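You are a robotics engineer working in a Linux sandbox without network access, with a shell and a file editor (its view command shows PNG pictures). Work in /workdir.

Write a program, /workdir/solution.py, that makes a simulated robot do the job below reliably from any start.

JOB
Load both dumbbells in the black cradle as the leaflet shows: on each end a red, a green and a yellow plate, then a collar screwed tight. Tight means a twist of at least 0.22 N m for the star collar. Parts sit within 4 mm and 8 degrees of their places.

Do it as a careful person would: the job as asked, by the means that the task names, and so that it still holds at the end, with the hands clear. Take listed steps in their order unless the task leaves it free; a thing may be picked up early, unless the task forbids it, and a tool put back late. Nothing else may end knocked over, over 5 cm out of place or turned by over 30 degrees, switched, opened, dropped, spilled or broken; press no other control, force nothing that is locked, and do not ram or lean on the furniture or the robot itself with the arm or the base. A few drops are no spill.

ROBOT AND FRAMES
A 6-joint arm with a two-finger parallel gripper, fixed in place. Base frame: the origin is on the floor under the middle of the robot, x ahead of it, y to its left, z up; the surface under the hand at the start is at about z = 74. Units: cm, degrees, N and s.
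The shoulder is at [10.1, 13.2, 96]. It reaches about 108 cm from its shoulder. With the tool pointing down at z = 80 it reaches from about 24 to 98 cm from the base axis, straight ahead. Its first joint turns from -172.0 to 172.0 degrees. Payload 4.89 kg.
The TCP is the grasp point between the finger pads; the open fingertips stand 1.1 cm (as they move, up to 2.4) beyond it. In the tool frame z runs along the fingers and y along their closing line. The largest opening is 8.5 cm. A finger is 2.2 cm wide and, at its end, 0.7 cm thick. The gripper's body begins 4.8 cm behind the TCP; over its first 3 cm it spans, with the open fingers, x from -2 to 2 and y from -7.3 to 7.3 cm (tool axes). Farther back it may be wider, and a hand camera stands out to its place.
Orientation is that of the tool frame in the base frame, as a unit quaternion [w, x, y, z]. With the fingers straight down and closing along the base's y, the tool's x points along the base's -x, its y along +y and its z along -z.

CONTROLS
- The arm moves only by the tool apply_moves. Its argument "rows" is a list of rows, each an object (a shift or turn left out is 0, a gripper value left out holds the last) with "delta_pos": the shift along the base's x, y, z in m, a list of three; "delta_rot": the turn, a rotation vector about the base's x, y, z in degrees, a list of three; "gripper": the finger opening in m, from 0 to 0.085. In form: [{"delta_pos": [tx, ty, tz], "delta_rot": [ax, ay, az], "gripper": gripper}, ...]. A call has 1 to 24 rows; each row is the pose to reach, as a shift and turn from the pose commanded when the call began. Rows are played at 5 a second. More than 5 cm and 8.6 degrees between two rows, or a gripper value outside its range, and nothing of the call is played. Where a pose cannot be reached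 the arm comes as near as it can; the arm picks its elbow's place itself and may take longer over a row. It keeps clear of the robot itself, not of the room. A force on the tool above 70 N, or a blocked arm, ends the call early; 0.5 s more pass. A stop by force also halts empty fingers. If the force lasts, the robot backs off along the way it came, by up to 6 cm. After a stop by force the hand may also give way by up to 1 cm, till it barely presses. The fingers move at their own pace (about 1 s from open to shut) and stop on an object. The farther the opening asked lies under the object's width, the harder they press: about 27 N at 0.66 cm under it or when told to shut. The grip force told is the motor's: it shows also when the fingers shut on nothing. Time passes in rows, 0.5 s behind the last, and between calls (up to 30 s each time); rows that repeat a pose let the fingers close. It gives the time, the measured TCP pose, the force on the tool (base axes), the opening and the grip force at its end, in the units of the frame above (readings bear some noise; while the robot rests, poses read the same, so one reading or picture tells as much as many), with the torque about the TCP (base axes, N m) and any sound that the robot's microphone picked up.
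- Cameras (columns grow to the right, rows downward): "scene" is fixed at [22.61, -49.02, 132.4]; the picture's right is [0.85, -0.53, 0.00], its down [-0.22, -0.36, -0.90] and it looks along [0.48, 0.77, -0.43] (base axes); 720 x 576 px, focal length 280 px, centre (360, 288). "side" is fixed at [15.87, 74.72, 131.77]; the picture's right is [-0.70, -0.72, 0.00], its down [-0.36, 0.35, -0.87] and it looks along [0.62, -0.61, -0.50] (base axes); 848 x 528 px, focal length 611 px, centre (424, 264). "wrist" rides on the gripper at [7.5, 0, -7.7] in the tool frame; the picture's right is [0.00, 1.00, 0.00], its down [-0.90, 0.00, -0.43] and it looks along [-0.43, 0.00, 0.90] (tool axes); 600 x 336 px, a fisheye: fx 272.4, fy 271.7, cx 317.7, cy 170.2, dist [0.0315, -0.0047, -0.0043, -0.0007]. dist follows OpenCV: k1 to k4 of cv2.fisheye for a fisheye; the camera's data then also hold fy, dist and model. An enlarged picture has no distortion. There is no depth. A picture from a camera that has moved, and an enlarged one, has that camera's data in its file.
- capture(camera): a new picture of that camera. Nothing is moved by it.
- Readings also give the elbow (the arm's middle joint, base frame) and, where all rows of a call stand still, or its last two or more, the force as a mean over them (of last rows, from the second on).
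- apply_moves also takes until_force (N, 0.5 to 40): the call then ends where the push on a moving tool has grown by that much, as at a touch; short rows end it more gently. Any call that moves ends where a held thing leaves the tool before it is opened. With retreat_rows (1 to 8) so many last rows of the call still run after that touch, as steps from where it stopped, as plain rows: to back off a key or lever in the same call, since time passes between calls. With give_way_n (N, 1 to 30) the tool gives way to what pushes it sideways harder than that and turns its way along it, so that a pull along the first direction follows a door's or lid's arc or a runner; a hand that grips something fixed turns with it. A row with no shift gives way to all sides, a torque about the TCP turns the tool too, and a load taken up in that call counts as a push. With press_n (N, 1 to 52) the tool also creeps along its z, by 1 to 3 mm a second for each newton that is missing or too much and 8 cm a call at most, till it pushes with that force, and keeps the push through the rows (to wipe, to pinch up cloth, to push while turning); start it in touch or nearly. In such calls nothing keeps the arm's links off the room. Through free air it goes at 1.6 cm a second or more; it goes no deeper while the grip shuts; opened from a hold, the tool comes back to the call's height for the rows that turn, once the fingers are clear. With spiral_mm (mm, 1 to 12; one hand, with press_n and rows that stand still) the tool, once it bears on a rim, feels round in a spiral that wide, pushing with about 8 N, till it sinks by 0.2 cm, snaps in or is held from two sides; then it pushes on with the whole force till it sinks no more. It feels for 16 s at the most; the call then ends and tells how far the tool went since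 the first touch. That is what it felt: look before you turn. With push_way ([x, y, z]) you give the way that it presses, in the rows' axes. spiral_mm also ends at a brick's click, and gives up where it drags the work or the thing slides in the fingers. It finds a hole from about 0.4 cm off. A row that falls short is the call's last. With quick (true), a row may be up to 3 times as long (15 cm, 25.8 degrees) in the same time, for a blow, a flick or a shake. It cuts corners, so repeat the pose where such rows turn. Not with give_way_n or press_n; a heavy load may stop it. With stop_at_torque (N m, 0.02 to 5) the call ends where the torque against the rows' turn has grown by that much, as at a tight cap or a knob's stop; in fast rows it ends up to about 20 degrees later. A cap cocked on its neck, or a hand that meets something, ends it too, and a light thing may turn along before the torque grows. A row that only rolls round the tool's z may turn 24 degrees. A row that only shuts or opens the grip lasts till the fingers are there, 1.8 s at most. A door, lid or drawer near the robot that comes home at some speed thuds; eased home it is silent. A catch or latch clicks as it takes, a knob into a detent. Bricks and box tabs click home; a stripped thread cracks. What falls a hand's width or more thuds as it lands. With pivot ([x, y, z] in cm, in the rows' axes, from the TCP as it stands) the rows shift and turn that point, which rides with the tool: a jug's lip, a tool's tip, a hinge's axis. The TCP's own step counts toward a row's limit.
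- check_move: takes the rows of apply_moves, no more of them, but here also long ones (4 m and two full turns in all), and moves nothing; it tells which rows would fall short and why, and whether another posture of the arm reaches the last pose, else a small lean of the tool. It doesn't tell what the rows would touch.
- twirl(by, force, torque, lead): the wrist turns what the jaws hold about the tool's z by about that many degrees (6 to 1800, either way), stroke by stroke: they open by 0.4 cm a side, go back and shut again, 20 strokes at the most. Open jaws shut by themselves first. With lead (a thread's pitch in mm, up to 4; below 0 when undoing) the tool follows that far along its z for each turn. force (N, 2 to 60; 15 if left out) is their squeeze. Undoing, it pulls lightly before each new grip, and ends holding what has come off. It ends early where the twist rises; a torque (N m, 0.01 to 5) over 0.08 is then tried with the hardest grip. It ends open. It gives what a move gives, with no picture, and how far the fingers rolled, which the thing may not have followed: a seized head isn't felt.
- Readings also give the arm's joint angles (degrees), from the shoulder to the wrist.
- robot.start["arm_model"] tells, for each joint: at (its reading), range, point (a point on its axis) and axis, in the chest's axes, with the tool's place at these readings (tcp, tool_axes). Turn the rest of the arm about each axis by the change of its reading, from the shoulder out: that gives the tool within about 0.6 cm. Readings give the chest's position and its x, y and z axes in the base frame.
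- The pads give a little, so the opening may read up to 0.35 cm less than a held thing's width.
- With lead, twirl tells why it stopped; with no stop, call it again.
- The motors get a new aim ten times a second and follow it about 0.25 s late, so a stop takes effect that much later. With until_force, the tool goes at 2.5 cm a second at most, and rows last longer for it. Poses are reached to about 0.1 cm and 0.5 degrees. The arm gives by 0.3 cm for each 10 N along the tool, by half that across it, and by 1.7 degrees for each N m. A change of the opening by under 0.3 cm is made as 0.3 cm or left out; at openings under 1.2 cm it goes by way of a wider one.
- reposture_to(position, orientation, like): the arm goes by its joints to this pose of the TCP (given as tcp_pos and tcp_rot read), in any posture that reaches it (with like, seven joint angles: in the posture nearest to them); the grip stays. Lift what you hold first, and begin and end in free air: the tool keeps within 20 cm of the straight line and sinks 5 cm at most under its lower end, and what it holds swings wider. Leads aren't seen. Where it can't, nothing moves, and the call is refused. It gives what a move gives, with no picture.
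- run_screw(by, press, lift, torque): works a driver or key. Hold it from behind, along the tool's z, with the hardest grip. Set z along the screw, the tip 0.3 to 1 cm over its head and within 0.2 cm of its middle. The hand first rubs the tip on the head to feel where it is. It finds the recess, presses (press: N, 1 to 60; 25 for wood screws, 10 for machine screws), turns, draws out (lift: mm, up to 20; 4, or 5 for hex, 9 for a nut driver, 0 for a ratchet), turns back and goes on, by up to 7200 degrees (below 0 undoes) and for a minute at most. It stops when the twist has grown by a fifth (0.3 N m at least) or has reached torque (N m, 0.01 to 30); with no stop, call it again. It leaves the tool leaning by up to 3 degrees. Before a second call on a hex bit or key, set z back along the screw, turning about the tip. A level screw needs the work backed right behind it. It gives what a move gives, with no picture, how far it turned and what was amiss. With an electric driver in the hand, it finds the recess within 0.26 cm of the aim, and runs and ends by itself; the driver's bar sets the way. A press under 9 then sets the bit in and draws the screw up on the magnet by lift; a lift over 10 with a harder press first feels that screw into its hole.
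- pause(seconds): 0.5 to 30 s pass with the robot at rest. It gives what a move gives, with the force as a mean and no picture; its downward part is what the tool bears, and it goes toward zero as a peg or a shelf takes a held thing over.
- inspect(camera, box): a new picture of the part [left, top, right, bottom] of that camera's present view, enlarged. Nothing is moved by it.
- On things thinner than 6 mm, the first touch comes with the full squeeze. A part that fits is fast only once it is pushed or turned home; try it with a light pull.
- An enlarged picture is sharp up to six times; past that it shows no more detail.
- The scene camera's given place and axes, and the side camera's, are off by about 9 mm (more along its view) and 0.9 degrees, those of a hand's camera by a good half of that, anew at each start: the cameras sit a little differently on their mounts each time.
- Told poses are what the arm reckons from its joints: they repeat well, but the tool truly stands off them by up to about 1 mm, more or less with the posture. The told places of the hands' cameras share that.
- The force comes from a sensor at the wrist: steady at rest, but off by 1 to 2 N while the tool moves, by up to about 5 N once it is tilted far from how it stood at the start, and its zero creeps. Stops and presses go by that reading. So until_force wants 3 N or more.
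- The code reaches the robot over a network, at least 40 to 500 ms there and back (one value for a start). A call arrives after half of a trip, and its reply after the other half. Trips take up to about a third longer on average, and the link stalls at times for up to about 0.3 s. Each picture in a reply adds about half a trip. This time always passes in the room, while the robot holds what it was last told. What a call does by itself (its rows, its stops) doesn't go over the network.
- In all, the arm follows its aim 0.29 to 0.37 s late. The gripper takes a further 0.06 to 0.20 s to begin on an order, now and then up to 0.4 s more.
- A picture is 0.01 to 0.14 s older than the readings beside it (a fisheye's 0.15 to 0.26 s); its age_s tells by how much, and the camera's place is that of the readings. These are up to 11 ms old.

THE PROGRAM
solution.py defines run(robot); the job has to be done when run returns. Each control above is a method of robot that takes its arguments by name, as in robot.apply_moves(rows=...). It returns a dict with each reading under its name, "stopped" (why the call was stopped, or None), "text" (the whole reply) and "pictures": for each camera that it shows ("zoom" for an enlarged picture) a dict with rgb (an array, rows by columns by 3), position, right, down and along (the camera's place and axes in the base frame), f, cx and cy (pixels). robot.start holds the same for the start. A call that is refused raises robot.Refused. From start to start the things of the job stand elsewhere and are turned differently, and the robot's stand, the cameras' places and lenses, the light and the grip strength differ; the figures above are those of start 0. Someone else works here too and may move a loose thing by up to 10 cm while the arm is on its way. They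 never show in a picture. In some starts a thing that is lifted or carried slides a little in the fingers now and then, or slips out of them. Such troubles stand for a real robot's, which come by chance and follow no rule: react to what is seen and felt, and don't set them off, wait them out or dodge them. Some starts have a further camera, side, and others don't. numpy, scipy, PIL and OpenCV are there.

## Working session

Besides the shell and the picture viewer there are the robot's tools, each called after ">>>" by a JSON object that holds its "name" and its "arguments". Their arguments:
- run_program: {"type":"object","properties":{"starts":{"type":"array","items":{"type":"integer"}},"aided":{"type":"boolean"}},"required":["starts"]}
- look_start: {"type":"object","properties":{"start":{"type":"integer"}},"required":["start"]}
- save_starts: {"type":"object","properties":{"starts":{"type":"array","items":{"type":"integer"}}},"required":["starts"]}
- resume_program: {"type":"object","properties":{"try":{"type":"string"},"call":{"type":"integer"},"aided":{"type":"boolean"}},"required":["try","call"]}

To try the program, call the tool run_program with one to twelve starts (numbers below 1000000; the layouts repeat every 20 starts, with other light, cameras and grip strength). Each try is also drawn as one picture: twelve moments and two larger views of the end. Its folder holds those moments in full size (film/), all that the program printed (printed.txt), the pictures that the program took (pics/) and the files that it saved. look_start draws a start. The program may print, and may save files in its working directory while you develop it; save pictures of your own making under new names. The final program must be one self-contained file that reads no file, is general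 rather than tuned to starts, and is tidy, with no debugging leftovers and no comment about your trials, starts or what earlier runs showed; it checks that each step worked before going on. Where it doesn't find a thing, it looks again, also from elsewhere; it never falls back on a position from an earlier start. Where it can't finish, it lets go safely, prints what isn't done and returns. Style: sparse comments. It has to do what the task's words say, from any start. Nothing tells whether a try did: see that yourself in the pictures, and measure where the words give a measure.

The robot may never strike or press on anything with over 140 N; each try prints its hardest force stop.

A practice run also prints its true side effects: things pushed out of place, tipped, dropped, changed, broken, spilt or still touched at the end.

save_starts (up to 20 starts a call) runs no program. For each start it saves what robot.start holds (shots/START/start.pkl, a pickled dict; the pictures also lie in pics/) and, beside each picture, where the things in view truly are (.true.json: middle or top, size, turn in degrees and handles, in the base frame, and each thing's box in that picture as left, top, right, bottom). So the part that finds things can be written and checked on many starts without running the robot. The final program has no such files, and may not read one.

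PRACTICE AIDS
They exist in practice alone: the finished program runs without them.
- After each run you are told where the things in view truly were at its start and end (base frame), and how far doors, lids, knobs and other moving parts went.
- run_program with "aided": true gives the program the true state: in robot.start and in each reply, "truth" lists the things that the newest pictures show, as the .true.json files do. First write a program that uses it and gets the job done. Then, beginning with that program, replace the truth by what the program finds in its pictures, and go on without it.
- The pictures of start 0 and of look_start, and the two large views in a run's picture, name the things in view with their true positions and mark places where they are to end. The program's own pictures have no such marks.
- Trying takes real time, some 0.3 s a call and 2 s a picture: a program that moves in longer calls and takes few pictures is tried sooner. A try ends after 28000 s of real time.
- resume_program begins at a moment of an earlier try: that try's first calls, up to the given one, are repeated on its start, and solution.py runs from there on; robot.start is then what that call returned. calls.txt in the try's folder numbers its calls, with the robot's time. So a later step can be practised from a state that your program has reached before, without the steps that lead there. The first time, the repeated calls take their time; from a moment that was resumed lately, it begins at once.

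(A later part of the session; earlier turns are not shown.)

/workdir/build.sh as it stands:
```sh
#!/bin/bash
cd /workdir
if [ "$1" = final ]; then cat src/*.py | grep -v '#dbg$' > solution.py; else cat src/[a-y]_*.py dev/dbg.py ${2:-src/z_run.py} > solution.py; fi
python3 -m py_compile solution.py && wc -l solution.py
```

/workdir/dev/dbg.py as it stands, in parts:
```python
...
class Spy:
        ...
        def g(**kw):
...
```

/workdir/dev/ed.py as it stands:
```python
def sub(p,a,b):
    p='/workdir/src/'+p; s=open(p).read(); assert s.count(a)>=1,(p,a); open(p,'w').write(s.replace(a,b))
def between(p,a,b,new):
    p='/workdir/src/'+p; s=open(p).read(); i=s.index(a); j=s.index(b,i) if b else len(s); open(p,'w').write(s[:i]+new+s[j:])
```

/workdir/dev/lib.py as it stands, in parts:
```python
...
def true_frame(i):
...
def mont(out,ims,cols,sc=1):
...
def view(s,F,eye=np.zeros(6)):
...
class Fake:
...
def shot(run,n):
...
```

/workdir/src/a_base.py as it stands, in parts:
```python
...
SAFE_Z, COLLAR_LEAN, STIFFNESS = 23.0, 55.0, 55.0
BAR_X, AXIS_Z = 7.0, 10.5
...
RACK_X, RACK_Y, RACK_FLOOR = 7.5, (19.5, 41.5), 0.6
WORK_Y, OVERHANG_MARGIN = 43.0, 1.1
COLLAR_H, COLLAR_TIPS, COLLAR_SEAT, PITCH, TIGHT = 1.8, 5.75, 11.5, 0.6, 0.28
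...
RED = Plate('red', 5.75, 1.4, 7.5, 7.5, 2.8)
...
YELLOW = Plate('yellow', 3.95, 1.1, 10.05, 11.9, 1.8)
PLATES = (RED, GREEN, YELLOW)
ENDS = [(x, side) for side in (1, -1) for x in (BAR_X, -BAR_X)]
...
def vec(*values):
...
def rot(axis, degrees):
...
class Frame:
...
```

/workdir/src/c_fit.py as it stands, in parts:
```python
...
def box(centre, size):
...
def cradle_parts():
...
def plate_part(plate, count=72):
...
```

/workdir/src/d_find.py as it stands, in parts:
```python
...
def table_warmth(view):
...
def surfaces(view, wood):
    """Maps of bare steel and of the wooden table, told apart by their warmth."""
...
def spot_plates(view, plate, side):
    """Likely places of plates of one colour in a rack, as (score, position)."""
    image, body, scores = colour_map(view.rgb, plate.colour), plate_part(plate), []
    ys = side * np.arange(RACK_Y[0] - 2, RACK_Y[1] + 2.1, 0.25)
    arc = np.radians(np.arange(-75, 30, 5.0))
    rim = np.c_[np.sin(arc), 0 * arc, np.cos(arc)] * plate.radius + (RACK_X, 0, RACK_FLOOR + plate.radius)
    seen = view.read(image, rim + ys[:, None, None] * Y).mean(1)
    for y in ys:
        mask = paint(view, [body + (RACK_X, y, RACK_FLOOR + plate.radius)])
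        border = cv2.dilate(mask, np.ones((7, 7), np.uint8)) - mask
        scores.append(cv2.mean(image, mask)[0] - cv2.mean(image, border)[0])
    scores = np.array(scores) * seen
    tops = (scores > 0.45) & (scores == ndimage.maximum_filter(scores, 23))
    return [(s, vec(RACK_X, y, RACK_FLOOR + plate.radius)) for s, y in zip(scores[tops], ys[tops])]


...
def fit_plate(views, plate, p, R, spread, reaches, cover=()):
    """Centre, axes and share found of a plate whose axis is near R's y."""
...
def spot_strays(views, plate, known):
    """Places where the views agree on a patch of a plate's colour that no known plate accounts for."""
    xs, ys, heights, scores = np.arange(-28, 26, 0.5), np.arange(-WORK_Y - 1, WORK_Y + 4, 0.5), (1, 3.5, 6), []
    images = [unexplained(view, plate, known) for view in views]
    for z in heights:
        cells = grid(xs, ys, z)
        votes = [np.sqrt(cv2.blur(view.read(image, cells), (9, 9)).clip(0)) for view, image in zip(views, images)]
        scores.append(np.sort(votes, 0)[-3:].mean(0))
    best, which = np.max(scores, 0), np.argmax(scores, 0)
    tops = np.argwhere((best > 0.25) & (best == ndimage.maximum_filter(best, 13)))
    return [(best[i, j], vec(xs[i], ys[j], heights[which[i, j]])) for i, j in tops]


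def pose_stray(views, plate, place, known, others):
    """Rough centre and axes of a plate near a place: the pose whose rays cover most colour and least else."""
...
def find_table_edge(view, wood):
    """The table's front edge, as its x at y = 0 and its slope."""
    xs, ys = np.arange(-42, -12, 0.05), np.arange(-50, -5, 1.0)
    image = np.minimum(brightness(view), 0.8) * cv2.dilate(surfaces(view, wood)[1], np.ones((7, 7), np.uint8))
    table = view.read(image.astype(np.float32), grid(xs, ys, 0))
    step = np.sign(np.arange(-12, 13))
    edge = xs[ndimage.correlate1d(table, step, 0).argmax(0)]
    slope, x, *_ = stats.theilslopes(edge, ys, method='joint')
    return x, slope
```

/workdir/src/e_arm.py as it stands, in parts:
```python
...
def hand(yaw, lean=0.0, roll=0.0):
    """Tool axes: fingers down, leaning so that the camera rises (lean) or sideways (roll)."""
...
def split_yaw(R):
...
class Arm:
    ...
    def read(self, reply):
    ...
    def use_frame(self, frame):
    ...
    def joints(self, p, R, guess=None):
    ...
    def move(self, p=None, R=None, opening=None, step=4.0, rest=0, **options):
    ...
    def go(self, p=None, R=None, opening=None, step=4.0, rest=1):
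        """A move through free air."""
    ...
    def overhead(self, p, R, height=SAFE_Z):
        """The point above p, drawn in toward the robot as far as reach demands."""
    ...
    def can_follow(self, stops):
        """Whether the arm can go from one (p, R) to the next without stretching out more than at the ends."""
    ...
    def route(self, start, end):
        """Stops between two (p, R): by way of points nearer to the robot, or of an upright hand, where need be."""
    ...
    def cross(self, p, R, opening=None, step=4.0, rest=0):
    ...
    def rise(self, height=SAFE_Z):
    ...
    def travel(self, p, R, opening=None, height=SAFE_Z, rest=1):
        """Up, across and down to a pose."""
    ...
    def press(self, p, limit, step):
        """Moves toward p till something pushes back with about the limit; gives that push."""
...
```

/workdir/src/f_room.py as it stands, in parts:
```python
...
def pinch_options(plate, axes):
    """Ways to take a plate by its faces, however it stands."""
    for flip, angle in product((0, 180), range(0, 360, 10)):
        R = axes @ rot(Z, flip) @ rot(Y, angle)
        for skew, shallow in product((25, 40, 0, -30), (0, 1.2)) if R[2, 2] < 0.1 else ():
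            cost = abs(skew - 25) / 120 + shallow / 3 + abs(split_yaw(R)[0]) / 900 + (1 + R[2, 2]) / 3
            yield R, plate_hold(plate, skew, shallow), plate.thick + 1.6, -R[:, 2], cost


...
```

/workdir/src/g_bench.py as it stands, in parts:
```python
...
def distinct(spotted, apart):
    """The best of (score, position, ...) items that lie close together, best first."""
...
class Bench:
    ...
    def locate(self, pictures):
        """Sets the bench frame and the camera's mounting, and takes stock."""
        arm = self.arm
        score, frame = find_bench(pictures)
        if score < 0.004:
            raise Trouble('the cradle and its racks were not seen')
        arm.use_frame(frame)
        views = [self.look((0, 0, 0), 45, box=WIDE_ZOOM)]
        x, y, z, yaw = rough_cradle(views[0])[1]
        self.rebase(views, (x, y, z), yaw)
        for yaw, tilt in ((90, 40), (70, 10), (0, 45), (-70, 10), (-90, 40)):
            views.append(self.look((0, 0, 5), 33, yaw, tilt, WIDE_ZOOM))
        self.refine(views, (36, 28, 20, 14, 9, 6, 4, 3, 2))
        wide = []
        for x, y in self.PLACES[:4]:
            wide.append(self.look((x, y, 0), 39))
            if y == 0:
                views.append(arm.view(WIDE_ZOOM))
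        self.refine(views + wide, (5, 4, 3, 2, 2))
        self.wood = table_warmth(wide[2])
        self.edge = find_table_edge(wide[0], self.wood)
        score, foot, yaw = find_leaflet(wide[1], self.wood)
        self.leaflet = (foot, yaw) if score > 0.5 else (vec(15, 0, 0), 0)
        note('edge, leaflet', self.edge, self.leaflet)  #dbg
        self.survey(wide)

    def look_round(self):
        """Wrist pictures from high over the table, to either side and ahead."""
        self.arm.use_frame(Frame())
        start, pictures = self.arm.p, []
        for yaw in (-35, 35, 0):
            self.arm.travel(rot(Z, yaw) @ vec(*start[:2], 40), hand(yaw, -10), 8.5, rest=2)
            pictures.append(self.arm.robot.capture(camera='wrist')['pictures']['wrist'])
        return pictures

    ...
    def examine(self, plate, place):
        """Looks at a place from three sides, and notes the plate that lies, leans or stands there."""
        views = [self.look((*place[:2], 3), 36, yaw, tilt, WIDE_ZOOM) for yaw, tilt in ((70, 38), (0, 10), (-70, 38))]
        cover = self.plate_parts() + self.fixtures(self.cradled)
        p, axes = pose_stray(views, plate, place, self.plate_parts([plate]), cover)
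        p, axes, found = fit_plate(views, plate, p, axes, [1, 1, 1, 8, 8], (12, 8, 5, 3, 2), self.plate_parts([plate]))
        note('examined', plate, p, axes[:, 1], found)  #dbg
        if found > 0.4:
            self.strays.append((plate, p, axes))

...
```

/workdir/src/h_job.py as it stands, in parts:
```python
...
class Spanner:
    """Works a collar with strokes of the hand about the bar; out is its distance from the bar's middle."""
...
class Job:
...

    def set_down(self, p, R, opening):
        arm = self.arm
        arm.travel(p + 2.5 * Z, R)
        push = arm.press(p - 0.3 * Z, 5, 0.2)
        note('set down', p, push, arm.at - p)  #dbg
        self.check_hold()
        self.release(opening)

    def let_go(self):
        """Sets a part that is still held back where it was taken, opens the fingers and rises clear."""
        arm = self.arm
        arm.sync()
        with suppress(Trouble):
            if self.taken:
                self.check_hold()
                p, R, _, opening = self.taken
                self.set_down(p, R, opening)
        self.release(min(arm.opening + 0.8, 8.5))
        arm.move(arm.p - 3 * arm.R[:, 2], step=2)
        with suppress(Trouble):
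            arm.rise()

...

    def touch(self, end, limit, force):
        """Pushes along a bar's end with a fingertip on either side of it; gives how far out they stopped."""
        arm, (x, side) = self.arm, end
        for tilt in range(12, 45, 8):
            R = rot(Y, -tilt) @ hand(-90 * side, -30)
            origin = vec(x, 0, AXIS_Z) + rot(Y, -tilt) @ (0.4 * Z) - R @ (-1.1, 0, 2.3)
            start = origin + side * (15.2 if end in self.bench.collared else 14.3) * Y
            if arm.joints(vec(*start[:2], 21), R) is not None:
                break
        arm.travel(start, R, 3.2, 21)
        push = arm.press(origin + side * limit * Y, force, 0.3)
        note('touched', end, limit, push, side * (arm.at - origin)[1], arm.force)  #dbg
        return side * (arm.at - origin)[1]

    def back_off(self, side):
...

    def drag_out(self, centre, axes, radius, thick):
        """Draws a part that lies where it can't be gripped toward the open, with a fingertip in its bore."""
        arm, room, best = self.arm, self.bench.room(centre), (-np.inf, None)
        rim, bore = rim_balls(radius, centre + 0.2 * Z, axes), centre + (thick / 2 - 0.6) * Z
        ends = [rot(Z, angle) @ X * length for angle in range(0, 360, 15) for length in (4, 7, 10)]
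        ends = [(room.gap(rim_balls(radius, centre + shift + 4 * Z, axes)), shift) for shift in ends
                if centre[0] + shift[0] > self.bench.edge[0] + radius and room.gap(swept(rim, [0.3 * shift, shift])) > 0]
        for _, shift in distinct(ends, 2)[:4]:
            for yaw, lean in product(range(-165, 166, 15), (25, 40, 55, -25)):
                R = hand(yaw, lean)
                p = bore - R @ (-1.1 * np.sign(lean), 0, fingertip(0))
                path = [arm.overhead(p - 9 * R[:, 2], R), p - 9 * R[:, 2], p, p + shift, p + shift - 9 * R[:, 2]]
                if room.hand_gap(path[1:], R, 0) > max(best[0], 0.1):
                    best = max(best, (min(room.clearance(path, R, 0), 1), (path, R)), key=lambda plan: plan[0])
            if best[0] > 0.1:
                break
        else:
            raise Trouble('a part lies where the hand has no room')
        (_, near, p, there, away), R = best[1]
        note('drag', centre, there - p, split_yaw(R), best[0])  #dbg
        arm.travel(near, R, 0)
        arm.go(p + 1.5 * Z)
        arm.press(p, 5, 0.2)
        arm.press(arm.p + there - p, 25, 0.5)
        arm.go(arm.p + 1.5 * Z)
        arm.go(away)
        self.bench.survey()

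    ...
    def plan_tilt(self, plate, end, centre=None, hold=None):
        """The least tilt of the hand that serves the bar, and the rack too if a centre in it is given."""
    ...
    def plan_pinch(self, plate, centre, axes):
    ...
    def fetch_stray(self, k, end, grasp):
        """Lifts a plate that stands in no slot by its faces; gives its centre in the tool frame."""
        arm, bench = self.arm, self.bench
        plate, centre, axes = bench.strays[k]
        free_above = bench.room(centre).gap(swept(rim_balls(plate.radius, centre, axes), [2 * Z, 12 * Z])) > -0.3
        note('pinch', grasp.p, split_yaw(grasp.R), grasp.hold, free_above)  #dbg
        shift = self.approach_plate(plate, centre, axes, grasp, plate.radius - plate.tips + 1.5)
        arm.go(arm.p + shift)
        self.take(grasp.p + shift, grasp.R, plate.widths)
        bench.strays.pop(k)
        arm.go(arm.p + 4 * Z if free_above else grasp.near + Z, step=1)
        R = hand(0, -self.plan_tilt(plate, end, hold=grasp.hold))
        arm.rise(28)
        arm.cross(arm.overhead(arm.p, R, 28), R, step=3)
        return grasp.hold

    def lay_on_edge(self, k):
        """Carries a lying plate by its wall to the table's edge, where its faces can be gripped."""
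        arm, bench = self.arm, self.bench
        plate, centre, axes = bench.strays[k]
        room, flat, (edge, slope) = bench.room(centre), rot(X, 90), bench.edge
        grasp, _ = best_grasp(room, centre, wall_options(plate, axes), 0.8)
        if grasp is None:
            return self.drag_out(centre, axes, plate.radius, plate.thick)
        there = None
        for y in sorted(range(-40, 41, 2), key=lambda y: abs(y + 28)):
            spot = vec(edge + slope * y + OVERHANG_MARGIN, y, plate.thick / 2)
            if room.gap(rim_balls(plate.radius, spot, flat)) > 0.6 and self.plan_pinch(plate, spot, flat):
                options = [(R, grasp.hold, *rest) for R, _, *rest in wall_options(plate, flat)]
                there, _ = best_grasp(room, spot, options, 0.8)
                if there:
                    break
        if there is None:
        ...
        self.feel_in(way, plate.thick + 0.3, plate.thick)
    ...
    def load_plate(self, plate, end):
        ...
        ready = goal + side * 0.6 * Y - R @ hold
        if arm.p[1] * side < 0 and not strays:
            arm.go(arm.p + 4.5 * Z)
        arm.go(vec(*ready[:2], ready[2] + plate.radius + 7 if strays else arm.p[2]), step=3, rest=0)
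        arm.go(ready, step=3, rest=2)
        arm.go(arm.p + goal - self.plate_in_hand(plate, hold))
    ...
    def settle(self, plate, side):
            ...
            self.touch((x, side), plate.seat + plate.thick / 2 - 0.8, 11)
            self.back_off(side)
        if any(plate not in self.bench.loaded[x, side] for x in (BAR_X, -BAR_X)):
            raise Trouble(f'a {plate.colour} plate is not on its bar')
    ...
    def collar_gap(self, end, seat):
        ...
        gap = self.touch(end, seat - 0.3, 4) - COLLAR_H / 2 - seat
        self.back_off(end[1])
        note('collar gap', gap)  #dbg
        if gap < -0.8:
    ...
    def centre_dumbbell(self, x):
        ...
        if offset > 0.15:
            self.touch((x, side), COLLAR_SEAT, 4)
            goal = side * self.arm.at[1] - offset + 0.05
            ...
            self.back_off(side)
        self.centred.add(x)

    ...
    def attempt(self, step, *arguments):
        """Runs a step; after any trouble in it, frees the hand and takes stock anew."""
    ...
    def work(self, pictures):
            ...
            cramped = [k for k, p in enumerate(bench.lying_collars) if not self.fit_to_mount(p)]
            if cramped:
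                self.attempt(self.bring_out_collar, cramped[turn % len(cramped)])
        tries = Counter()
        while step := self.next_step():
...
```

```bash
cd /workdir; cat > /tmp/e.py <<'E'
exec(open('/workdir/dev/ed.py').read())
f='h_job.py'
sub(f,'''        arm.travel(p + 2.5 * Z, R)
        push = arm.press(p - 0.3 * Z, 5, 0.2)
''','''        arm.travel(arm.overhead(p + 12 * Z, R, 0), R, height=height, rest=0)
        arm.go(p + 3.5 * Z, step=3)
        push = arm.press(p - 0.3 * Z, 5, 0.3)
''')
sub(f,'def set_down(self, p, R, opening):','def set_down(self, p, R, opening, height=SAFE_Z):')
sub(f,'                self.set_down(p, R, opening)\n','                self.set_down(p, R, opening, 28)\n')
between(f,'    def touch','    def drag_out','''    def touch(self, end, limit, force, nudge=0.0):
        """Pushes along a bar's end with a fingertip on either side of it; gives how far out they met something."""
        arm, (x, side) = self.arm, end
        for tilt in range(12, 45, 8):
            R = rot(Y, -tilt) @ hand(-90 * side, -30)
            origin = vec(x, 0, AXIS_Z) + rot(Y, -tilt) @ (0.4 * Z) - R @ (-1.1, 0, 2.3)
            start = origin + side * (15.2 if end in self.bench.collared else 14.3) * Y
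            if arm.joints(vec(*start[:2], 21), R) is not None:
                break
        arm.travel(start, R, 3.2, 21)
        push = arm.press(origin + side * limit * Y, force, 0.3)
        met = side * (arm.at - origin)[1]
        note('touched', end, limit, push, met, arm.force)  #dbg
        for _ in range(10):
            if side * (arm.at - origin)[1] > met - nudge:
                arm.move(arm.p - side * 0.08 * Y, rest=2)
                note('nudge', side * (arm.at - origin)[1], arm.force)  #dbg
        arm.go(vec(arm.p[0], start[1], arm.p[2]), step=2)
        return met

''')
sub(f,'''            self.back_off(side)
        if any''','''        if any''')
sub(f,'''        self.back_off(end[1])
''','')
between(f,"            self.touch((x, side), COLLAR_SEAT, 4)","        self.centred.add","            self.touch((x, side), COLLAR_SEAT, 4, offset - 0.05)\n")
sub(f,'''        arm.go(arm.p + 4 * Z if free_above else grasp.near + Z, step=1)
        R = hand(0, -self.plan_tilt(plate, end, hold=grasp.hold))
        arm.rise(28)
        arm.cross(arm.overhead(arm.p, R, 28), R, step=3)
''','''        arm.go(arm.overhead(arm.p + 12 * Z, arm.R, 0) if free_above else grasp.near + Z, step=1.5)
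        R = hand(0, -self.plan_tilt(plate, end, hold=grasp.hold))
        arm.rise(28)
        arm.cross(arm.overhead(arm.p, R, 28), R, step=3)
''')
between(f,"        if arm.p[1] * side < 0 and not strays:","        arm.go(ready, step=3, rest=2)",'''        above = ready + (plate.radius + 2.5) * Z
        if strays or arm.p[1] * side < 0:
            arm.travel(above, R, height=above[2] + 5, rest=0)
        else:
            arm.go(above, step=3, rest=0)
''')
sub(f,'''            if cramped:
                self.attempt(self.bring_out_collar, cramped[turn % len(cramped)])
''','''            if not cramped:
                break
            self.attempt(self.bring_out_collar, cramped[turn % len(cramped)])
''')
sub('g_bench.py','''        self.arm.use_frame(Frame())
        start, pictures = self.arm.p, []
        for yaw in (-35, 35, 0):
            self.arm.travel(rot(Z, yaw) @ vec(*start[:2], 40), hand(yaw, -10), 8.5, rest=2)
            pictures.append(self.arm.robot.capture(camera='wrist')['pictures']['wrist'])
''','''        arm, pictures = self.arm, []
        arm.use_frame(Frame())
        arm.eye = np.zeros(6)
        for yaw in (-30, 30, 0):
            arm.travel(rot(Z, yaw) @ vec(58, 0, 40), hand(yaw), 8.5, rest=2)
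            pictures.append(arm.robot.capture(camera='wrist')['pictures']['wrist'])
''')
E
python3 /tmp/e.py; ./build.sh; wc -l src/*; grep -n "^def \|^class " src/d_find.py | awk '{print $2}' | tr '\n' ' '
cat > dev/t27.py <<'E'
exec(open('/workdir/dev/lib.py').read())
def note(*a,**k): pass
for i in range(20):
    t0=time.time()
    job=Job(Fake(i)); F,T=true_frame(i); job.arm.use_frame(F); b=job.bench; arm=job.arm
    b.leaflet=(vec(19,0,0),0); b.edge=(-24,0); b.cradled={7:0,-7:0}
    room=b.room(finished=True)
    rng=[(s.first,s.last) for s in (Spanner(arm,room,e) for e in ENDS)]
    out=[]
    for plate in (RED,YELLOW):
        ok=[]
        for y in range(-40,41,8):
            spot=vec(-24+OVERHANG_MARGIN,y,plate.thick/2); g=job.plan_pinch(plate,spot,rot(X,90))
            if g:
                top=arm.overhead(g.near,g.R); r=arm.route((vec(-15,y,30),hand(0,-10)),(top,g.R)); r2=arm.route((arm.overhead(g.p,g.R,28),g.R),(arm.overhead(g.p,hand(0,-17),28),hand(0,-17)))
                f1=arm.can_follow([(vec(-15,y,30),hand(0,-10))]+r); f2=arm.can_follow([(arm.overhead(g.p,g.R,28),g.R)]+r2)
                ok.append('%d:y%d/s%d/%.1f/%d%s%d%s'%(y,split_yaw(g.R)[0],round(np.degrees(np.arctan2(g.hold[0],g.hold[2]-0.9))),np.linalg.norm(g.hold-0.9*Z)-plate.tips-1.5,len(r),'' if f1 else '!',len(r2),'' if f2 else '!'))
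        out.append(' '.join(ok))
    print(i,F.origin[:2].round(),round(F.yaw),[round(abs(a-c)) for a,c in rng],'\n   R',out[0],'\n   Y',out[1],'%.0fs'%(time.time()-t0),flush=True)
E
timeout 550 python3 dev/t27.py
```

```text
1889 solution.py
   92 src/a_base.py
   98 src/b_view.py
  175 src/c_fit.py
  254 src/d_find.py
  225 src/e_arm.py
  143 src/f_room.py
  227 src/g_bench.py
  619 src/h_job.py
   11 src/z_run.py
 1844 total
rough_cradle(view): calibrate(views, warmth(view): table_warmth(view): surfaces(view, Plan: spot_collars(view, spot_bars(view, fit_lying(view, fit_collar(view, spot_plates(view, spot_on_bar(view, fit_plate(views, unexplained(view, spot_strays(views, pose_stray(views, plate_shade(view, find_leaflet(view, find_table_edge(view, 0 [79.  7.] 0 [48, 75, 75, 75] 
   R -40:y-60/s0/0.0/11 -32:y-60/s0/0.0/11 -24:y-30/s-30/0.0/11 -16:y-30/s-30/0.0/11 -8:y-30/s-30/0.0/11 0:y-30/s-30/0.0/11 24:y-109/s25/0.0/11 32:y80/s25/0.0/11 40:y90/s25/0.0/11 
   Y -40:y-60/s0/1.2/11 -32:y-60/s0/1.2/11 -24:y-50/s0/1.2/11 -16:y-50/s0/1.2/11 -8:y-30/s-30/1.2/11 0:y-30/s-30/1.2/11 24:y-109/s25/-0.0/11 32:y-99/s25/-0.0/11 40:y90/s0/0.0/11 18s
1 [74. -8.] 0 [75, 75, 75, 75] 
   R -40:y-60/s0/0.0/11 -32:y-60/s0/0.0/11 -24:y-60/s0/0.0/11 -16:y-60/s0/0.0/11 -8:y-60/s0/0.0/11 0:y-60/s0/0.0/11 8:y-30/s-30/0.0/11 16:y-30/s-30/0.0/11 24:y-30/s-30/1.2/11 32:y30/s-30/0.0/11 40:y30/s-30/0.0/11 
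   Y -40:y-60/s0/1.2/11 -32:y-60/s0/1.2/11 -24:y-60/s0/1.2/11 -16:y-60/s0/1.2/11 -8:y-60/s0/1.2/11 0:y-60/s0/1.2/11 8:y-50/s0/1.2/11 16:y-30/s-30/1.2/11 24:y-30/s-30/1.2/11 32:y30/s-30/1.2/11 40:y30/s-30/1.2/11 19s
2 [69. -8.] 0 [75, 75, 75, 75] 
   R -40:y-60/s0/0.0/11 -32:y-60/s0/0.0/11 -24:y-80/s25/0.0/11 -16:y-80/s25/0.0/11 -8:y-80/s25/0.0/11 0:y-60/s0/0.0/11 8:y-30/s-30/0.0/11 16:y-30/s-30/0.0/11 24:y-30/s-30/0.0/11 32:y30/s-30/0.0/11 40:y30/s-30/0.0/11 
   Y -40:y-60/s0/1.2/11 -32:y-80/s25/1.2/11 -24:y-80/s25/1.2/11 -16:y-80/s25/1.2/11 -8:y-80/s25/1.2/11 0:y-60/s0/1.2/11 8:y-50/s0/1.2/11 16:y-30/s-30/1.2/11 24:y-30/s-30/1.2/11 32:y30/s-30/1.2/11 40:y30/s-30/1.2/11 16s
3 [69. -3.] 0 [72, 75, 75, 75] 
   R -40:y-60/s0/0.0/11 -32:y-80/s25/0.0/11 -24:y-80/s25/0.0/11 -16:y-80/s25/0.0/11 -8:y-60/s0/0.0/11 0:y-30/s-30/0.0/11 8:y-30/s-30/0.0/11 16:y-30/s-30/0.0/11 24:y30/s-30/0.0/11 32:y30/s-30/0.0/11 40:y30/s-30/0.0/11 
   Y -40:y-60/s0/1.2/11 -32:y-80/s25/1.2/11 -24:y-80/s25/1.2/11 -16:y-80/s25/1.2/11 -8:y-60/s0/1.2/11 0:y-50/s0/1.2/11 8:y-30/s-30/1.2/11 16:y-30/s-30/1.2/11 24:y30/s-30/1.2/11 32:y30/s-30/1.2/11 40:y30/s-30/1.2/11 18s
4 [79.  7.] 0 [48, 75, 75, 75] 
   R -40:y-60/s0/0.0/11 -32:y-60/s0/0.0/11 -24:y-30/s-30/0.0/11 -16:y-30/s-30/0.0/11 -8:y-30/s-30/0.0/11 0:y-30/s-30/0.0/11 24:y-109/s25/0.0/11 32:y80/s25/0.0/11 40:y90/s25/0.0/11 
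   Y -40:y-60/s0/1.2/11 -32:y-60/s0/1.2/11 -24:y-50/s0/1.2/11 -16:y-50/s0/1.2/11 -8:y-30/s-30/1.2/11 0:y-30/s-30/1.2/11 24:y-109/s25/-0.0/11 32:y-99/s25/-0.0/11 40:y90/s0/0.0/11 18s
5 [74.  2.] 0 [65, 75, 75, 75] 
   R -40:y-60/s0/0.0/11 -32:y-60/s0/0.0/11 -24:y-60/s0/0.0/11 -16:y-60/s0/0.0/11 -8:y-60/s0/0.0/11 0:y-30/s-30/0.0/11 8:y-30/s-30/0.0/11 24:y30/s-30/0.0/11 32:y30/s-30/0.0/11 40:y90/s25/0.0/11 
   Y -40:y-60/s0/1.2/11 -32:y-60/s0/1.2/11 -24:y-60/s0/1.2/11 -16:y-60/s0/1.2/11 -8:y-60/s0/1.2/11 0:y-50/s0/1.2/11 8:y-30/s-30/1.2/11 24:y30/s-30/1.2/11 32:y30/s-30/1.2/11 40:y-99/s25/-0.0/11 19s
6 [84.  2.] 0 [42, 75, 70, 75] 
   R -40:y-60/s0/0.0/11 -32:y-30/s-30/0.0/11 -24:y-30/s-30/0.0/11 -16:y-30/s-30/0.0/11 -8:y-30/s-30/0.0/11 0:y-30/s-30/0.0/11 16:y60/s25/1.2/11 24:y-119/s40/0.0/11 32:y80/s25/0.0/11 40:y90/s25/0.0/11 
   Y -40:y-60/s0/1.2/11 -32:y-50/s0/1.2/11 -24:y-50/s0/1.2/11 -16:y-50/s0/1.2/11 -8:y-30/s-30/1.2/11 0:y-30/s-30/1.2/11 24:y-119/s25/-0.0/11 32:y-109/s25/-0.0/11 40:y90/s0/0.0/11 19s
7 [79. -8.] 0 [68, 75, 72, 75] 
   R -40:y-60/s0/0.0/11 -32:y-60/s0/0.0/11 -24:y-60/s0/0.0/11 -16:y-60/s0/0.0/11 -8:y-30/s-30/0.0/11 0:y-30/s-30/0.0/11 8:y-30/s-30/0.0/11 16:y-30/s-30/0.0/11 40:y-109/s25/0.0/11 
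   Y -40:y-60/s0/1.2/11 -32:y-60/s0/1.2/11 -24:y-60/s0/1.2/11 -16:y-60/s0/1.2/11 -8:y-50/s0/1.2/11 0:y-50/s0/1.2/11 8:y-30/s-30/1.2/11 16:y-30/s-30/1.2/11 40:y-109/s25/-0.0/11 20s
8 [79. -8.] 0 [68, 75, 72, 75] 
   R -40:y-60/s0/0.0/11 -32:y-60/s0/0.0/11 -24:y-60/s0/0.0/11 -16:y-60/s0/0.0/11 -8:y-30/s-30/0.0/11 0:y-30/s-30/0.0/11 8:y-30/s-30/0.0/11 16:y-30/s-30/0.0/11 40:y-109/s25/0.0/11 
   Y -40:y-60/s0/1.2/11 -32:y-60/s0/1.2/11 -24:y-60/s0/1.2/11 -16:y-60/s0/1.2/11 -8:y-50/s0/1.2/11 0:y-50/s0/1.2/11 8:y-30/s-30/1.2/11 16:y-30/s-30/1.2/11 40:y-109/s25/-0.0/11 21s
9 [84.  7.] 0 [35, 75, 75, 75] 
   R -40:y-30/s-30/0.0/11 -32:y-30/s-30/0.0/11 -24:y-30/s-30/0.0/11 -16:y-30/s-30/0.0/11 -8:y-30/s-30/0.0/11 0:y-30/s-30/1.2/11 16:y-119/s25/0.0/11 24:y-109/s25/0.0/11 32:y90/s25/0.0/11 40:y90/s25/0.0/11 
   Y -40:y-60/s0/1.2/11 -32:y-50/s0/1.2/11 -24:y-50/s0/1.2/11 -16:y-30/s-30/1.2/11 -8:y-30/s-30/1.2/11 0:y-30/s-30/1.2/11 16:y-119/s25/-0.0/11 24:y-109/s25/-0.0/11 32:y-109/s25/-0.0/11 40:y90/s0/0.0/11 19s
10 [ 50. -54.] -45 [75, 75, 75, 75] 
   R -40:y-60/s0/0.0/11 -32:y-60/s0/0.0/11 -24:y-60/s0/0.0/11 -16:y-60/s0/0.0/11 -8:y-60/s0/0.0/11 0:y-30/s-30/0.0/11 8:y-30/s-30/0.0/11 16:y-30/s-30/0.0/11 32:y30/s-30/0.0/11 40:y30/s-30/0.0/11 
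   Y -40:y-60/s0/1.2/11 -32:y-60/s0/1.2/11 -24:y-60/s0/1.2/11 -16:y-60/s0/1.2/11 -8:y-60/s0/1.2/11 0:y-60/s0/1.2/11 8:y-50/s0/1.2/11 16:y-30/s-30/1.2/11 32:y30/s-30/1.2/11 40:y30/s-30/1.2/11 21s
11 [79. -3.] 0 [62, 75, 75, 75] 
   R -40:y-60/s0/0.0/11 -32:y-60/s0/0.0/11 -24:y-60/s0/0.0/11 -16:y-60/s0/0.0/11 -8:y-30/s-30/0.0/11 0:y-30/s-30/0.0/11 8:y-30/s-30/0.0/11 16:y-30/s-30/1.2/11 32:y70/s0/0.0/11 40:y80/s25/0.0/11 
   Y -40:y-60/s0/1.2/11 -32:y-60/s0/1.2/11 -24:y-60/s0/1.2/11 -16:y-60/s0/1.2/11 -8:y-50/s0/1.2/11 0:y-30/s-30/1.2/11 8:y-30/s-30/1.2/11 32:y70/s0/1.2/11 40:y-99/s25/-0.0/11 21s
12 [74.  7.] 0 [62, 75, 75, 75] 
   R -40:y-60/s0/0.0/11 -32:y-60/s0/0.0/11 -24:y-60/s0/0.0/11 -16:y-60/s0/0.0/11 -8:y-30/s-30/0.0/11 0:y-30/s-30/0.0/11 8:y-30/s-30/0.0/11 16:y30/s-30/0.0/11 24:y30/s-30/0.0/11 32:y80/s25/0.0/11 40:y90/s25/0.0/11 
   Y -40:y-60/s0/1.2/11 -32:y-60/s0/1.2/11 -24:y-60/s0/1.2/11 -16:y-60/s0/1.2/11 -8:y-50/s0/1.2/11 0:y-30/s-30/1.2/11 8:y-30/s-30/1.2/11 16:y30/s-30/1.2/11 24:y30/s-30/1.2/11 32:y-99/s25/-0.0/11 40:y90/s0/0.0/11 17s
13 [74. -8.] 0 [75, 75, 75, 75] 
   R -40:y-60/s0/0.0/11 -32:y-60/s0/0.0/11 -24:y-60/s0/0.0/11 -16:y-60/s0/0.0/11 -8:y-60/s0/0.0/11 0:y-60/s0/0.0/11 8:y-30/s-30/0.0/11 16:y-30/s-30/0.0/11 24:y-30/s-30/1.2/11 32:y30/s-30/0.0/11 40:y30/s-30/0.0/11 
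   Y -40:y-60/s0/1.2/11 -32:y-60/s0/1.2/11 -24:y-60/s0/1.2/11 -16:y-60/s0/1.2/11 -8:y-60/s0/1.2/11 0:y-60/s0/1.2/11 8:y-50/s0/1.2/11 16:y-30/s-30/1.2/11 24:y-30/s-30/1.2/11 32:y30/s-30/1.2/11 40:y30/s-30/1.2/11 20s
14 [69. -3.] 0 [72, 75, 75, 75] 
   R -40:y-60/s0/0.0/11 -32:y-80/s25/0.0/11 -24:y-80/s25/0.0/11 -16:y-80/s25/0.0/11 -8:y-60/s0/0.0/11 0:y-30/s-30/0.0/11 8:y-30/s-30/0.0/11 16:y-30/s-30/0.0/11 24:y30/s-30/0.0/11 32:y30/s-30/0.0/11 40:y30/s-30/0.0/11 
   Y -40:y-60/s0/1.2/11 -32:y-80/s25/1.2/11 -24:y-80/s25/1.2/11 -16:y-80/s25/1.2/11 -8:y-60/s0/1.2/11 0:y-50/s0/1.2/11 8:y-30/s-30/1.2/11 16:y-30/s-30/1.2/11 24:y30/s-30/1.2/11 32:y30/s-30/1.2/11 40:y30/s-30/1.2/11 19s
15 [79.  2.] 0 [55, 75, 75, 75] 
   R -40:y-60/s0/0.0/11 -32:y-60/s0/0.0/11 -24:y-60/s0/0.0/11 -16:y-30/s-30/0.0/11 -8:y-30/s-30/0.0/11 0:y-30/s-30/0.0/11 8:y-30/s-30/0.0/11 24:y70/s25/1.2/11 32:y80/s25/0.0/11 40:y90/s25/0.0/11 
   Y -40:y-60/s0/1.2/11 -32:y-60/s0/1.2/11 -24:y-60/s0/1.2/11 -16:y-50/s0/1.2/11 -8:y-50/s0/1.2/11 0:y-30/s-30/1.2/11 8:y-30/s-30/1.2/11 24:y30/s-30/1.2/11 32:y-109/s25/-0.0/11 40:y90/s0/0.0/11 21s
16 [ 74. -13.] 0 [75, 75, 75, 75] 
   R -40:y-60/s0/0.0/11 -32:y-60/s0/0.0/11 -24:y-60/s0/0.0/11 -16:y-60/s0/0.0/11 -8:y-60/s0/0.0/11 0:y-60/s0/0.0/11 8:y-60/s0/0.0/11 16:y-30/s-30/0.0/11 24:y-30/s-30/0.0/11 40:y30/s-30/0.0/11 
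   Y -40:y-60/s0/1.2/11 -32:y-60/s0/1.2/11 -24:y-60/s0/1.2/11 -16:y-60/s0/1.2/11 -8:y-60/s0/1.2/11 0:y-60/s0/1.2/11 8:y-60/s0/1.2/11 16:y-50/s0/1.2/11 24:y-30/s-30/1.2/11 40:y30/s-30/1.2/11 21s
17 [69.  2.] 0 [70, 75, 75, 75] 
   R -40:y-60/s0/0.0/11 -32:y-80/s25/0.0/11 -24:y-80/s25/0.0/11 -16:y-60/s0/0.0/11 -8:y-60/s0/0.0/11 0:y-30/s-30/0.0/11 8:y-30/s-30/0.0/11 16:y30/s-30/0.0/11 24:y30/s-30/0.0/11 32:y30/s-30/0.0/11 40:y90/s25/0.0/11 
   Y -40:y-80/s25/1.2/11 -32:y-80/s25/1.2/11 -24:y-80/s25/1.2/11 -16:y-60/s0/1.2/11 -8:y-60/s0/1.2/11 0:y-50/s0/1.2/11 8:y-30/s-30/1.2/11 16:y30/s-30/1.2/11 24:y30/s-30/1.2/11 32:y30/s-30/1.2/11 40:y90/s25/1.2/11 18s
18 [79.  2.] 0 [55, 75, 75, 75] 
   R -40:y-60/s0/0.0/11 -32:y-60/s0/0.0/11 -24:y-60/s0/0.0/11 -16:y-30/s-30/0.0/11 -8:y-30/s-30/0.0/11 0:y-30/s-30/0.0/11 8:y-30/s-30/0.0/11 24:y70/s25/1.2/11 32:y80/s25/0.0/11 40:y90/s25/0.0/11 
   Y -40:y-60/s0/1.2/11 -32:y-60/s0/1.2/11 -24:y-60/s0/1.2/11 -16:y-50/s0/1.2/11 -8:y-50/s0/1.2/11 0:y-30/s-30/1.2/11 8:y-30/s-30/1.2/11 24:y30/s-30/1.2/11 32:y-109/s25/-0.0/11 40:y90/s0/0.0/11 20s
19 [79.  7.] 0 [48, 75, 75, 75] 
   R -40:y-60/s0/0.0/11 -32:y-60/s0/0.0/11 -24:y-30/s-30/0.0/11 -16:y-30/s-30/0.0/11 -8:y-30/s-30/0.0/11 0:y-30/s-30/0.0/11 24:y-109/s25/0.0/11 32:y80/s25/0.0/11 40:y90/s25/0.0/11 
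   Y -40:y-60/s0/1.2/11 -32:y-60/s0/1.2/11 -24:y-50/s0/1.2/11 -16:y-50/s0/1.2/11 -8:y-30/s-30/1.2/11 0:y-30/s-30/1.2/11 24:y-109/s25/-0.0/11 32:y-99/s25/-0.0/11 40:y90/s0/0.0/11 20s
```

```bash
cd /workdir; sed -i 's/product((25, 40, 0, -30), (0, 1.2))/product((25, 40, 0, -30), (0, 0.5, 1))/' src/f_room.py; sed -i 's/sorted(range(-40, 41, 2), key=lambda y: abs(y + 28))/sorted(range(-40, 11, 2), key=lambda y: abs(y + 30))/' src/h_job.py
for r in 017_start4 017_start16; do grep "DROP\|shot" runs/$r/log.txt | grep -v "capture\|drop/" | awk '{$1="";$2="";print}' | cut -c1-110 | grep -v "collar\|bar" | awk '/DROP/{if($NF<85||$NF>95)print;next}{printf "%s:%s ",$2,substr($3,1,8)}'; echo; done
cat > dev/t28.py <<'E'
exec(open('/workdir/dev/lib.py').read())
for run in ['013_start9','013_start5']+['015_start%d'%i for i in(0,4,6,7,13,16,17)]+['017_start3']:
    F=shot(run,12)['F']; eye=shot(run,12)['cal'][2]
    vs=[view(s,F,eye) for s in [shot(run,n) for n in range(6,12)] if 'zoom' not in s['pictures']]; wood=table_warmth(vs[2])
    racked=[(pl,p,s) for v,side in((vs[0],-1),(vs[3],1)) for pl in PLATES for s,p in spot_plates(v,pl,side)]
    out=[]
    for pl in PLATES:
        known=[plate_part(pl,24)+p for k,p,_ in racked if k==pl]
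        out+=['%s%.2f(%d,%d)'%(pl.colour[0],s,*p[:2]) for s,p in distinct(spot_strays(vs,pl,known),5)[:2]]
        out+=['| -1:']+['%.2f'%s for s,p in distinct(spot_strays(vs,pl,known[1:]),5)[:1]]
    print(run,np.round(find_table_edge(vs[0],wood),3),len(racked),'%.2f'%min(r[2] for r in racked),*out)
E
python3 dev/t28.py
```

```text
0:locate/r 1:locate/r 2:locate/r 3:locate/r 4:locate/r 5:locate/r 6:locate/r 7:locate/r 8:locate/r 9:locate/r 10:locate/r 11:locate/r 12:fetch_pl   DROP large red plate 8.10 [7.30 -28.28 11.53] -> [7.60 -26.12 7.69] -93.00 67
14:fetch_pl 16:fetch_pl 17:fetch_pl 19:fetch_pl 20:fetch_pl   DROP small yellow plate 9.24 [7.20 -41.45 8.73] -> [6.81 -39.72 6.09] -72.00 62
22:fetch_pl 24:fetch_pl 26:fetch_pl 28:fetch_pl 30:fetch_pl 31:fetch_pl 41:take_sto 42:take_sto 43:take_sto 44:take_sto 51:take_sto 52:take_sto 53:take_sto 54:take_sto 61:take_sto 62:take_sto 63:take_sto 64:take_sto 74:run/<mod 
0:locate/r 1:locate/r 2:locate/r 3:locate/r 4:locate/r 5:locate/r 6:locate/r 7:locate/r 8:locate/r 9:locate/r 10:locate/r 11:locate/r 12:fetch_pl 14:fetch_pl 16:fetch_pl 18:fetch_pl   DROP medium green plate 8.27 [7.32 -37.15 10.33] -> [7.64 -39.44 6.87] 90.00 122
20:fetch_pl 22:fetch_pl 23:fetch_pl 25:fetch_pl 27:fetch_pl 29:fetch_pl   DROP medium green plate 8.67 [7.29 41.49 10.33] -> [7.05 66.46 -73.43] 93.00 180
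31:fetch_pl 32:fetch_pl 43:take_sto 44:take_sto 45:take_sto 46:take_sto 58:take_sto 59:take_sto 60:take_sto 61:take_sto 68:take_sto 69:take_sto 70:take_sto 71:take_sto 81:run/<mod 
013_start9 [-24.25   0.  ] 12 0.58 r0.43(-10,-43) | -1: 0.61 g0.85(-2,-44) | -1: 0.86 | -1: 0.77
013_start5 [-18.63  -0.  ] 12 0.58 r0.43(-12,-40) r0.35(21,-8) | -1: 0.61 g0.92(-2,-44) | -1: 0.92 | -1: 0.76
015_start0 [-24.02   0.01] 11 0.60 r0.56(-12,-40) | -1: 0.62 g0.86(-2,-44) g0.58(5,43) | -1: 0.87 | -1: 0.77
015_start4 [-11.71   0.07] 12 0.57 r0.45(-11,-43) r0.26(25,-1) | -1: 0.61 g0.90(-2,-44) | -1: 0.90 | -1: 0.78
015_start6 [-12.62   0.01] 12 0.59 r0.43(-10,-43) | -1: 0.61 g0.88(-2,-44) | -1: 0.88 | -1: 0.78
015_start7 [-12.72   0.02] 12 0.54 r0.60(-12,-40) | -1: 0.61 g0.78(-2,-44) | -1: 0.84 | -1: 0.78
015_start13 [-16.7   -0.09] 12 0.61 r0.45(-10,-43) | -1: 0.61 g0.90(-2,-44) | -1: 0.90 | -1: 0.78
015_start16 [-15.37   0.07] 12 0.55 r0.45(-10,-43) r0.25(25,5) | -1: 0.61 g0.88(-2,-44) | -1: 0.88 | -1: 0.77
015_start17 [-17.5    0.05] 12 0.55 r0.40(-10,-43) | -1: 0.60 g0.86(-2,-44) | -1: 0.87 | -1: 0.75
017_start3 [-24.   0.] 11 0.61 r0.45(-10,-43) | -1: 0.60 g0.90(-2,-44) g0.56(4,43) | -1: 0.90 | -1: 0.77
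```

```bash
cd /workdir; cat > /tmp/e.py <<'E'
exec(open('/workdir/dev/ed.py').read())
sub('d_find.py',"np.arange(-42, -12, 0.05), np.arange(-50, -5, 1.0)","np.arange(-32, -14, 0.05), np.arange(-36, 20, 1.0)")
sub('g_bench.py',"find_table_edge(wide[0], self.wood)","find_table_edge(wide[2], self.wood)")
sub('d_find.py',"tops = (scores > 0.45) &","tops = (scores > 0.35) &")
sub('d_find.py',"np.arange(-WORK_Y - 1, WORK_Y + 4, 0.5)","np.arange(-54, 50, 0.5)")
sub('d_find.py',"heights[which[i, j]])) for i, j in tops]","heights[which[i, j]])) for i, j in tops if ys[j] > -WORK_Y]")
sub('g_bench.py',"        if found > 0.4:\n            self.strays","        if found > 0.4 and p[1] > -WORK_Y:\n            self.strays")
E
python3 /tmp/e.py; sed -i 's/find_table_edge(vs\[0\]/find_table_edge(vs[2]/' dev/t28.py; python3 dev/t28.py
cat > dev/t29.py <<'E'
exec(open('/workdir/dev/lib.py').read())
ims=[]
for run,ns in [('017_start4',(41,42,43,44)),('017_start16',(43,44,45,46))]:
    ss=[shot(run,n) for n in ns]; vs=[s['view'] for s in ss]; F=ss[0]['F']
    racked=[(pl,p,s) for v,side in((vs[0],-1),(vs[3],1)) for pl in PLATES for s,p in spot_plates(v,pl,side)]
    print(run,[(a.colour[0],float(p[1]),round(float(s),2)) for a,p,s in racked])
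    racked=[r for r in racked if r[2]>0.5]
    allp=[plate_part(k,24)+p for k,p,_ in racked]+cradle_parts()+[box((RACK_X, side * 30.5, 1.5), (8, 26.6, 3)) for side in (-1, 1)]
    for pl in PLATES:
        known=[plate_part(pl,24)+p for k,p,_ in racked if k==pl]
        if len(known)==4: continue
        for s,place in distinct(spot_strays(vs,pl,known),5)[:3]:
            t0=time.time()
            p,ax=pose_stray(vs,pl,place,known,allp); t1=time.time()-t0
            p2,ax2,f=fit_plate(vs,pl,p,ax,[1,1,1,8,8],(8,5,3,2),known)
            print(pl.colour,'%.2f'%s,place,'->',p,ax[:,1],'->',p2,ax2[:,1],'tilt %.0f found %.2f  %.1fs'%(np.degrees(np.arccos(ax2[2,1])),f,t1))
E
python3 dev/t29.py
```

```text
013_start9 [-24.2   0. ] 12 0.58 | -1: 0.61 | -1: 0.86 | -1: 0.77
013_start5 [-23.48  -0.05] 12 0.58 r0.35(21,-8) | -1: 0.61 | -1: 0.87 | -1: 0.76
015_start0 [-24.2   0. ] 11 0.60 | -1: 0.62 g0.58(5,43) g0.48(10,49) | -1: 0.87 | -1: 0.77
015_start4 [-24.1   0. ] 12 0.57 r0.26(25,-1) | -1: 0.61 | -1: 0.86 | -1: 0.78
015_start6 [-24.15   0.  ] 12 0.59 | -1: 0.61 | -1: 0.86 | -1: 0.78
015_start7 [-24.15   0.  ] 12 0.54 | -1: 0.61 | -1: 0.84 | -1: 0.78
015_start13 [-24.05   0.  ] 12 0.61 | -1: 0.61 | -1: 0.82 | -1: 0.78
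015_start16 [-24.09  -0.02] 12 0.55 r0.25(25,5) | -1: 0.61 | -1: 0.86 | -1: 0.77
015_start17 [-18.52   0.  ] 12 0.55 | -1: 0.60 | -1: 0.87 | -1: 0.75
017_start3 [-24.09  -0.  ] 11 0.61 | -1: 0.60 g0.56(4,43) g0.48(10,49) | -1: 0.82 | -1: 0.77
017_start4 [('r', -32.75, 0.84), ('g', -37.0, 0.55), ('y', -19.5, 0.64), ('y', -39.25, 0.36), ('r', 19.5, 0.8), ('r', 37.25, 0.76), ('g', 28.25, 0.75), ('g', 41.5, 0.61), ('y', 23.75, 0.79), ('y', 32.75, 0.8)]
red 0.65 [  4. -27.   6.] -> [  7.26 -26.21   7.87] [ 0.05  0.9  -0.44] -> [  7.39 -26.16   7.89] [-0.01  0.91 -0.42] tilt 115 found 0.61  0.4s
red 0.61 [ 12.5 -28.5   6. ] -> [  7.23 -26.19   7.88] [ 0.02 -0.9   0.43] -> [  7.37 -26.17   7.95] [ 0.02 -0.91  0.42] tilt 65 found 0.61  0.3s
red 0.32 [ 20. -23.   1.] -> [ 10.96 -26.17   5.41] [ 0.53  0.73 -0.43] -> [ 10.98 -26.45   5.51] [ 0.53  0.73 -0.42] tilt 115 found 0.08  0.5s
green 0.87 [  5.  -25.5   3.5] -> [  7.1  -23.43   5.76] [0.05 1.   0.05] -> [  7.36 -23.7    5.6 ] [ 0.03  1.   -0.05] tilt 93 found 0.55  0.5s
green 0.32 [ 16.5 -39.    1. ] -> [  8.04 -29.41   4.18] [-0.73 -0.01  0.68] -> [  8.19 -29.06   3.86] [-0.74 -0.02  0.67] tilt 48 found 0.05  0.3s
yellow 0.59 [  5.  -40.5   6. ] -> [  6.88 -39.52   4.59] [ 0.28 -0.96  0.08] -> [  7.17 -40.01   4.94] [ 0.23 -0.96  0.17] tilt 80 found 0.46  0.5s
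017_start16 [('r', -28.25, 0.74), ('r', -32.75, 0.81), ('g', -23.75, 0.7), ('y', -19.5, 0.61), ('r', 19.5, 0.81), ('g', 28.25, 0.65), ('y', 23.75, 0.72), ('y', 32.75, 0.74)]
red 0.93 [-9.5 38.5  6. ] -> [-13.08  37.47   6.02] [-0.11  0.99 -0.07] -> [-13.19  37.45   6.02] [-0.06  1.   -0.07] tilt 94 found 0.93  0.5s
red 0.67 [-12.5  48.    1. ] -> [-12.43  40.93   3.44] [-0.5  -0.15  0.85] -> [-12.56  41.07   3.52] [-0.46 -0.28  0.84] tilt 32 found 0.31  0.5s
red 0.25 [25.5  5.   6. ] -> [39.05  3.6  10.96] [ 0.31 -0.39  0.87] -> [38.77  3.73 10.63] [ 0.3  -0.39  0.87] tilt 30 found 0.11  0.4s
green 0.84 [  4.5 -40.5   6. ] -> [  7.47 -39.55   6.74] [0.03 0.85 0.52] -> [  7.58 -39.54   6.68] [0.02 0.84 0.54] tilt 58 found 0.62  0.7s
```

```bash
cd /workdir; cat > dev/t26.py <<'E'
exec(open('/workdir/dev/lib.py').read())
ims=[]
for run in ['013_start5','015_start17']:
    s=shot(run,9); v=s['view']; wood=table_warmth(v); ims+=[v.rgb,surfaces(v,wood)[1]]
for run in ['015_start0','017_start3']:
    s=shot(run,11); v=s['view']; ims+=[v.rgb]
mont('/workdir/pics/m.png',ims,2,1.0)
E
python3 dev/t26.py
```

```text
(no output)
```

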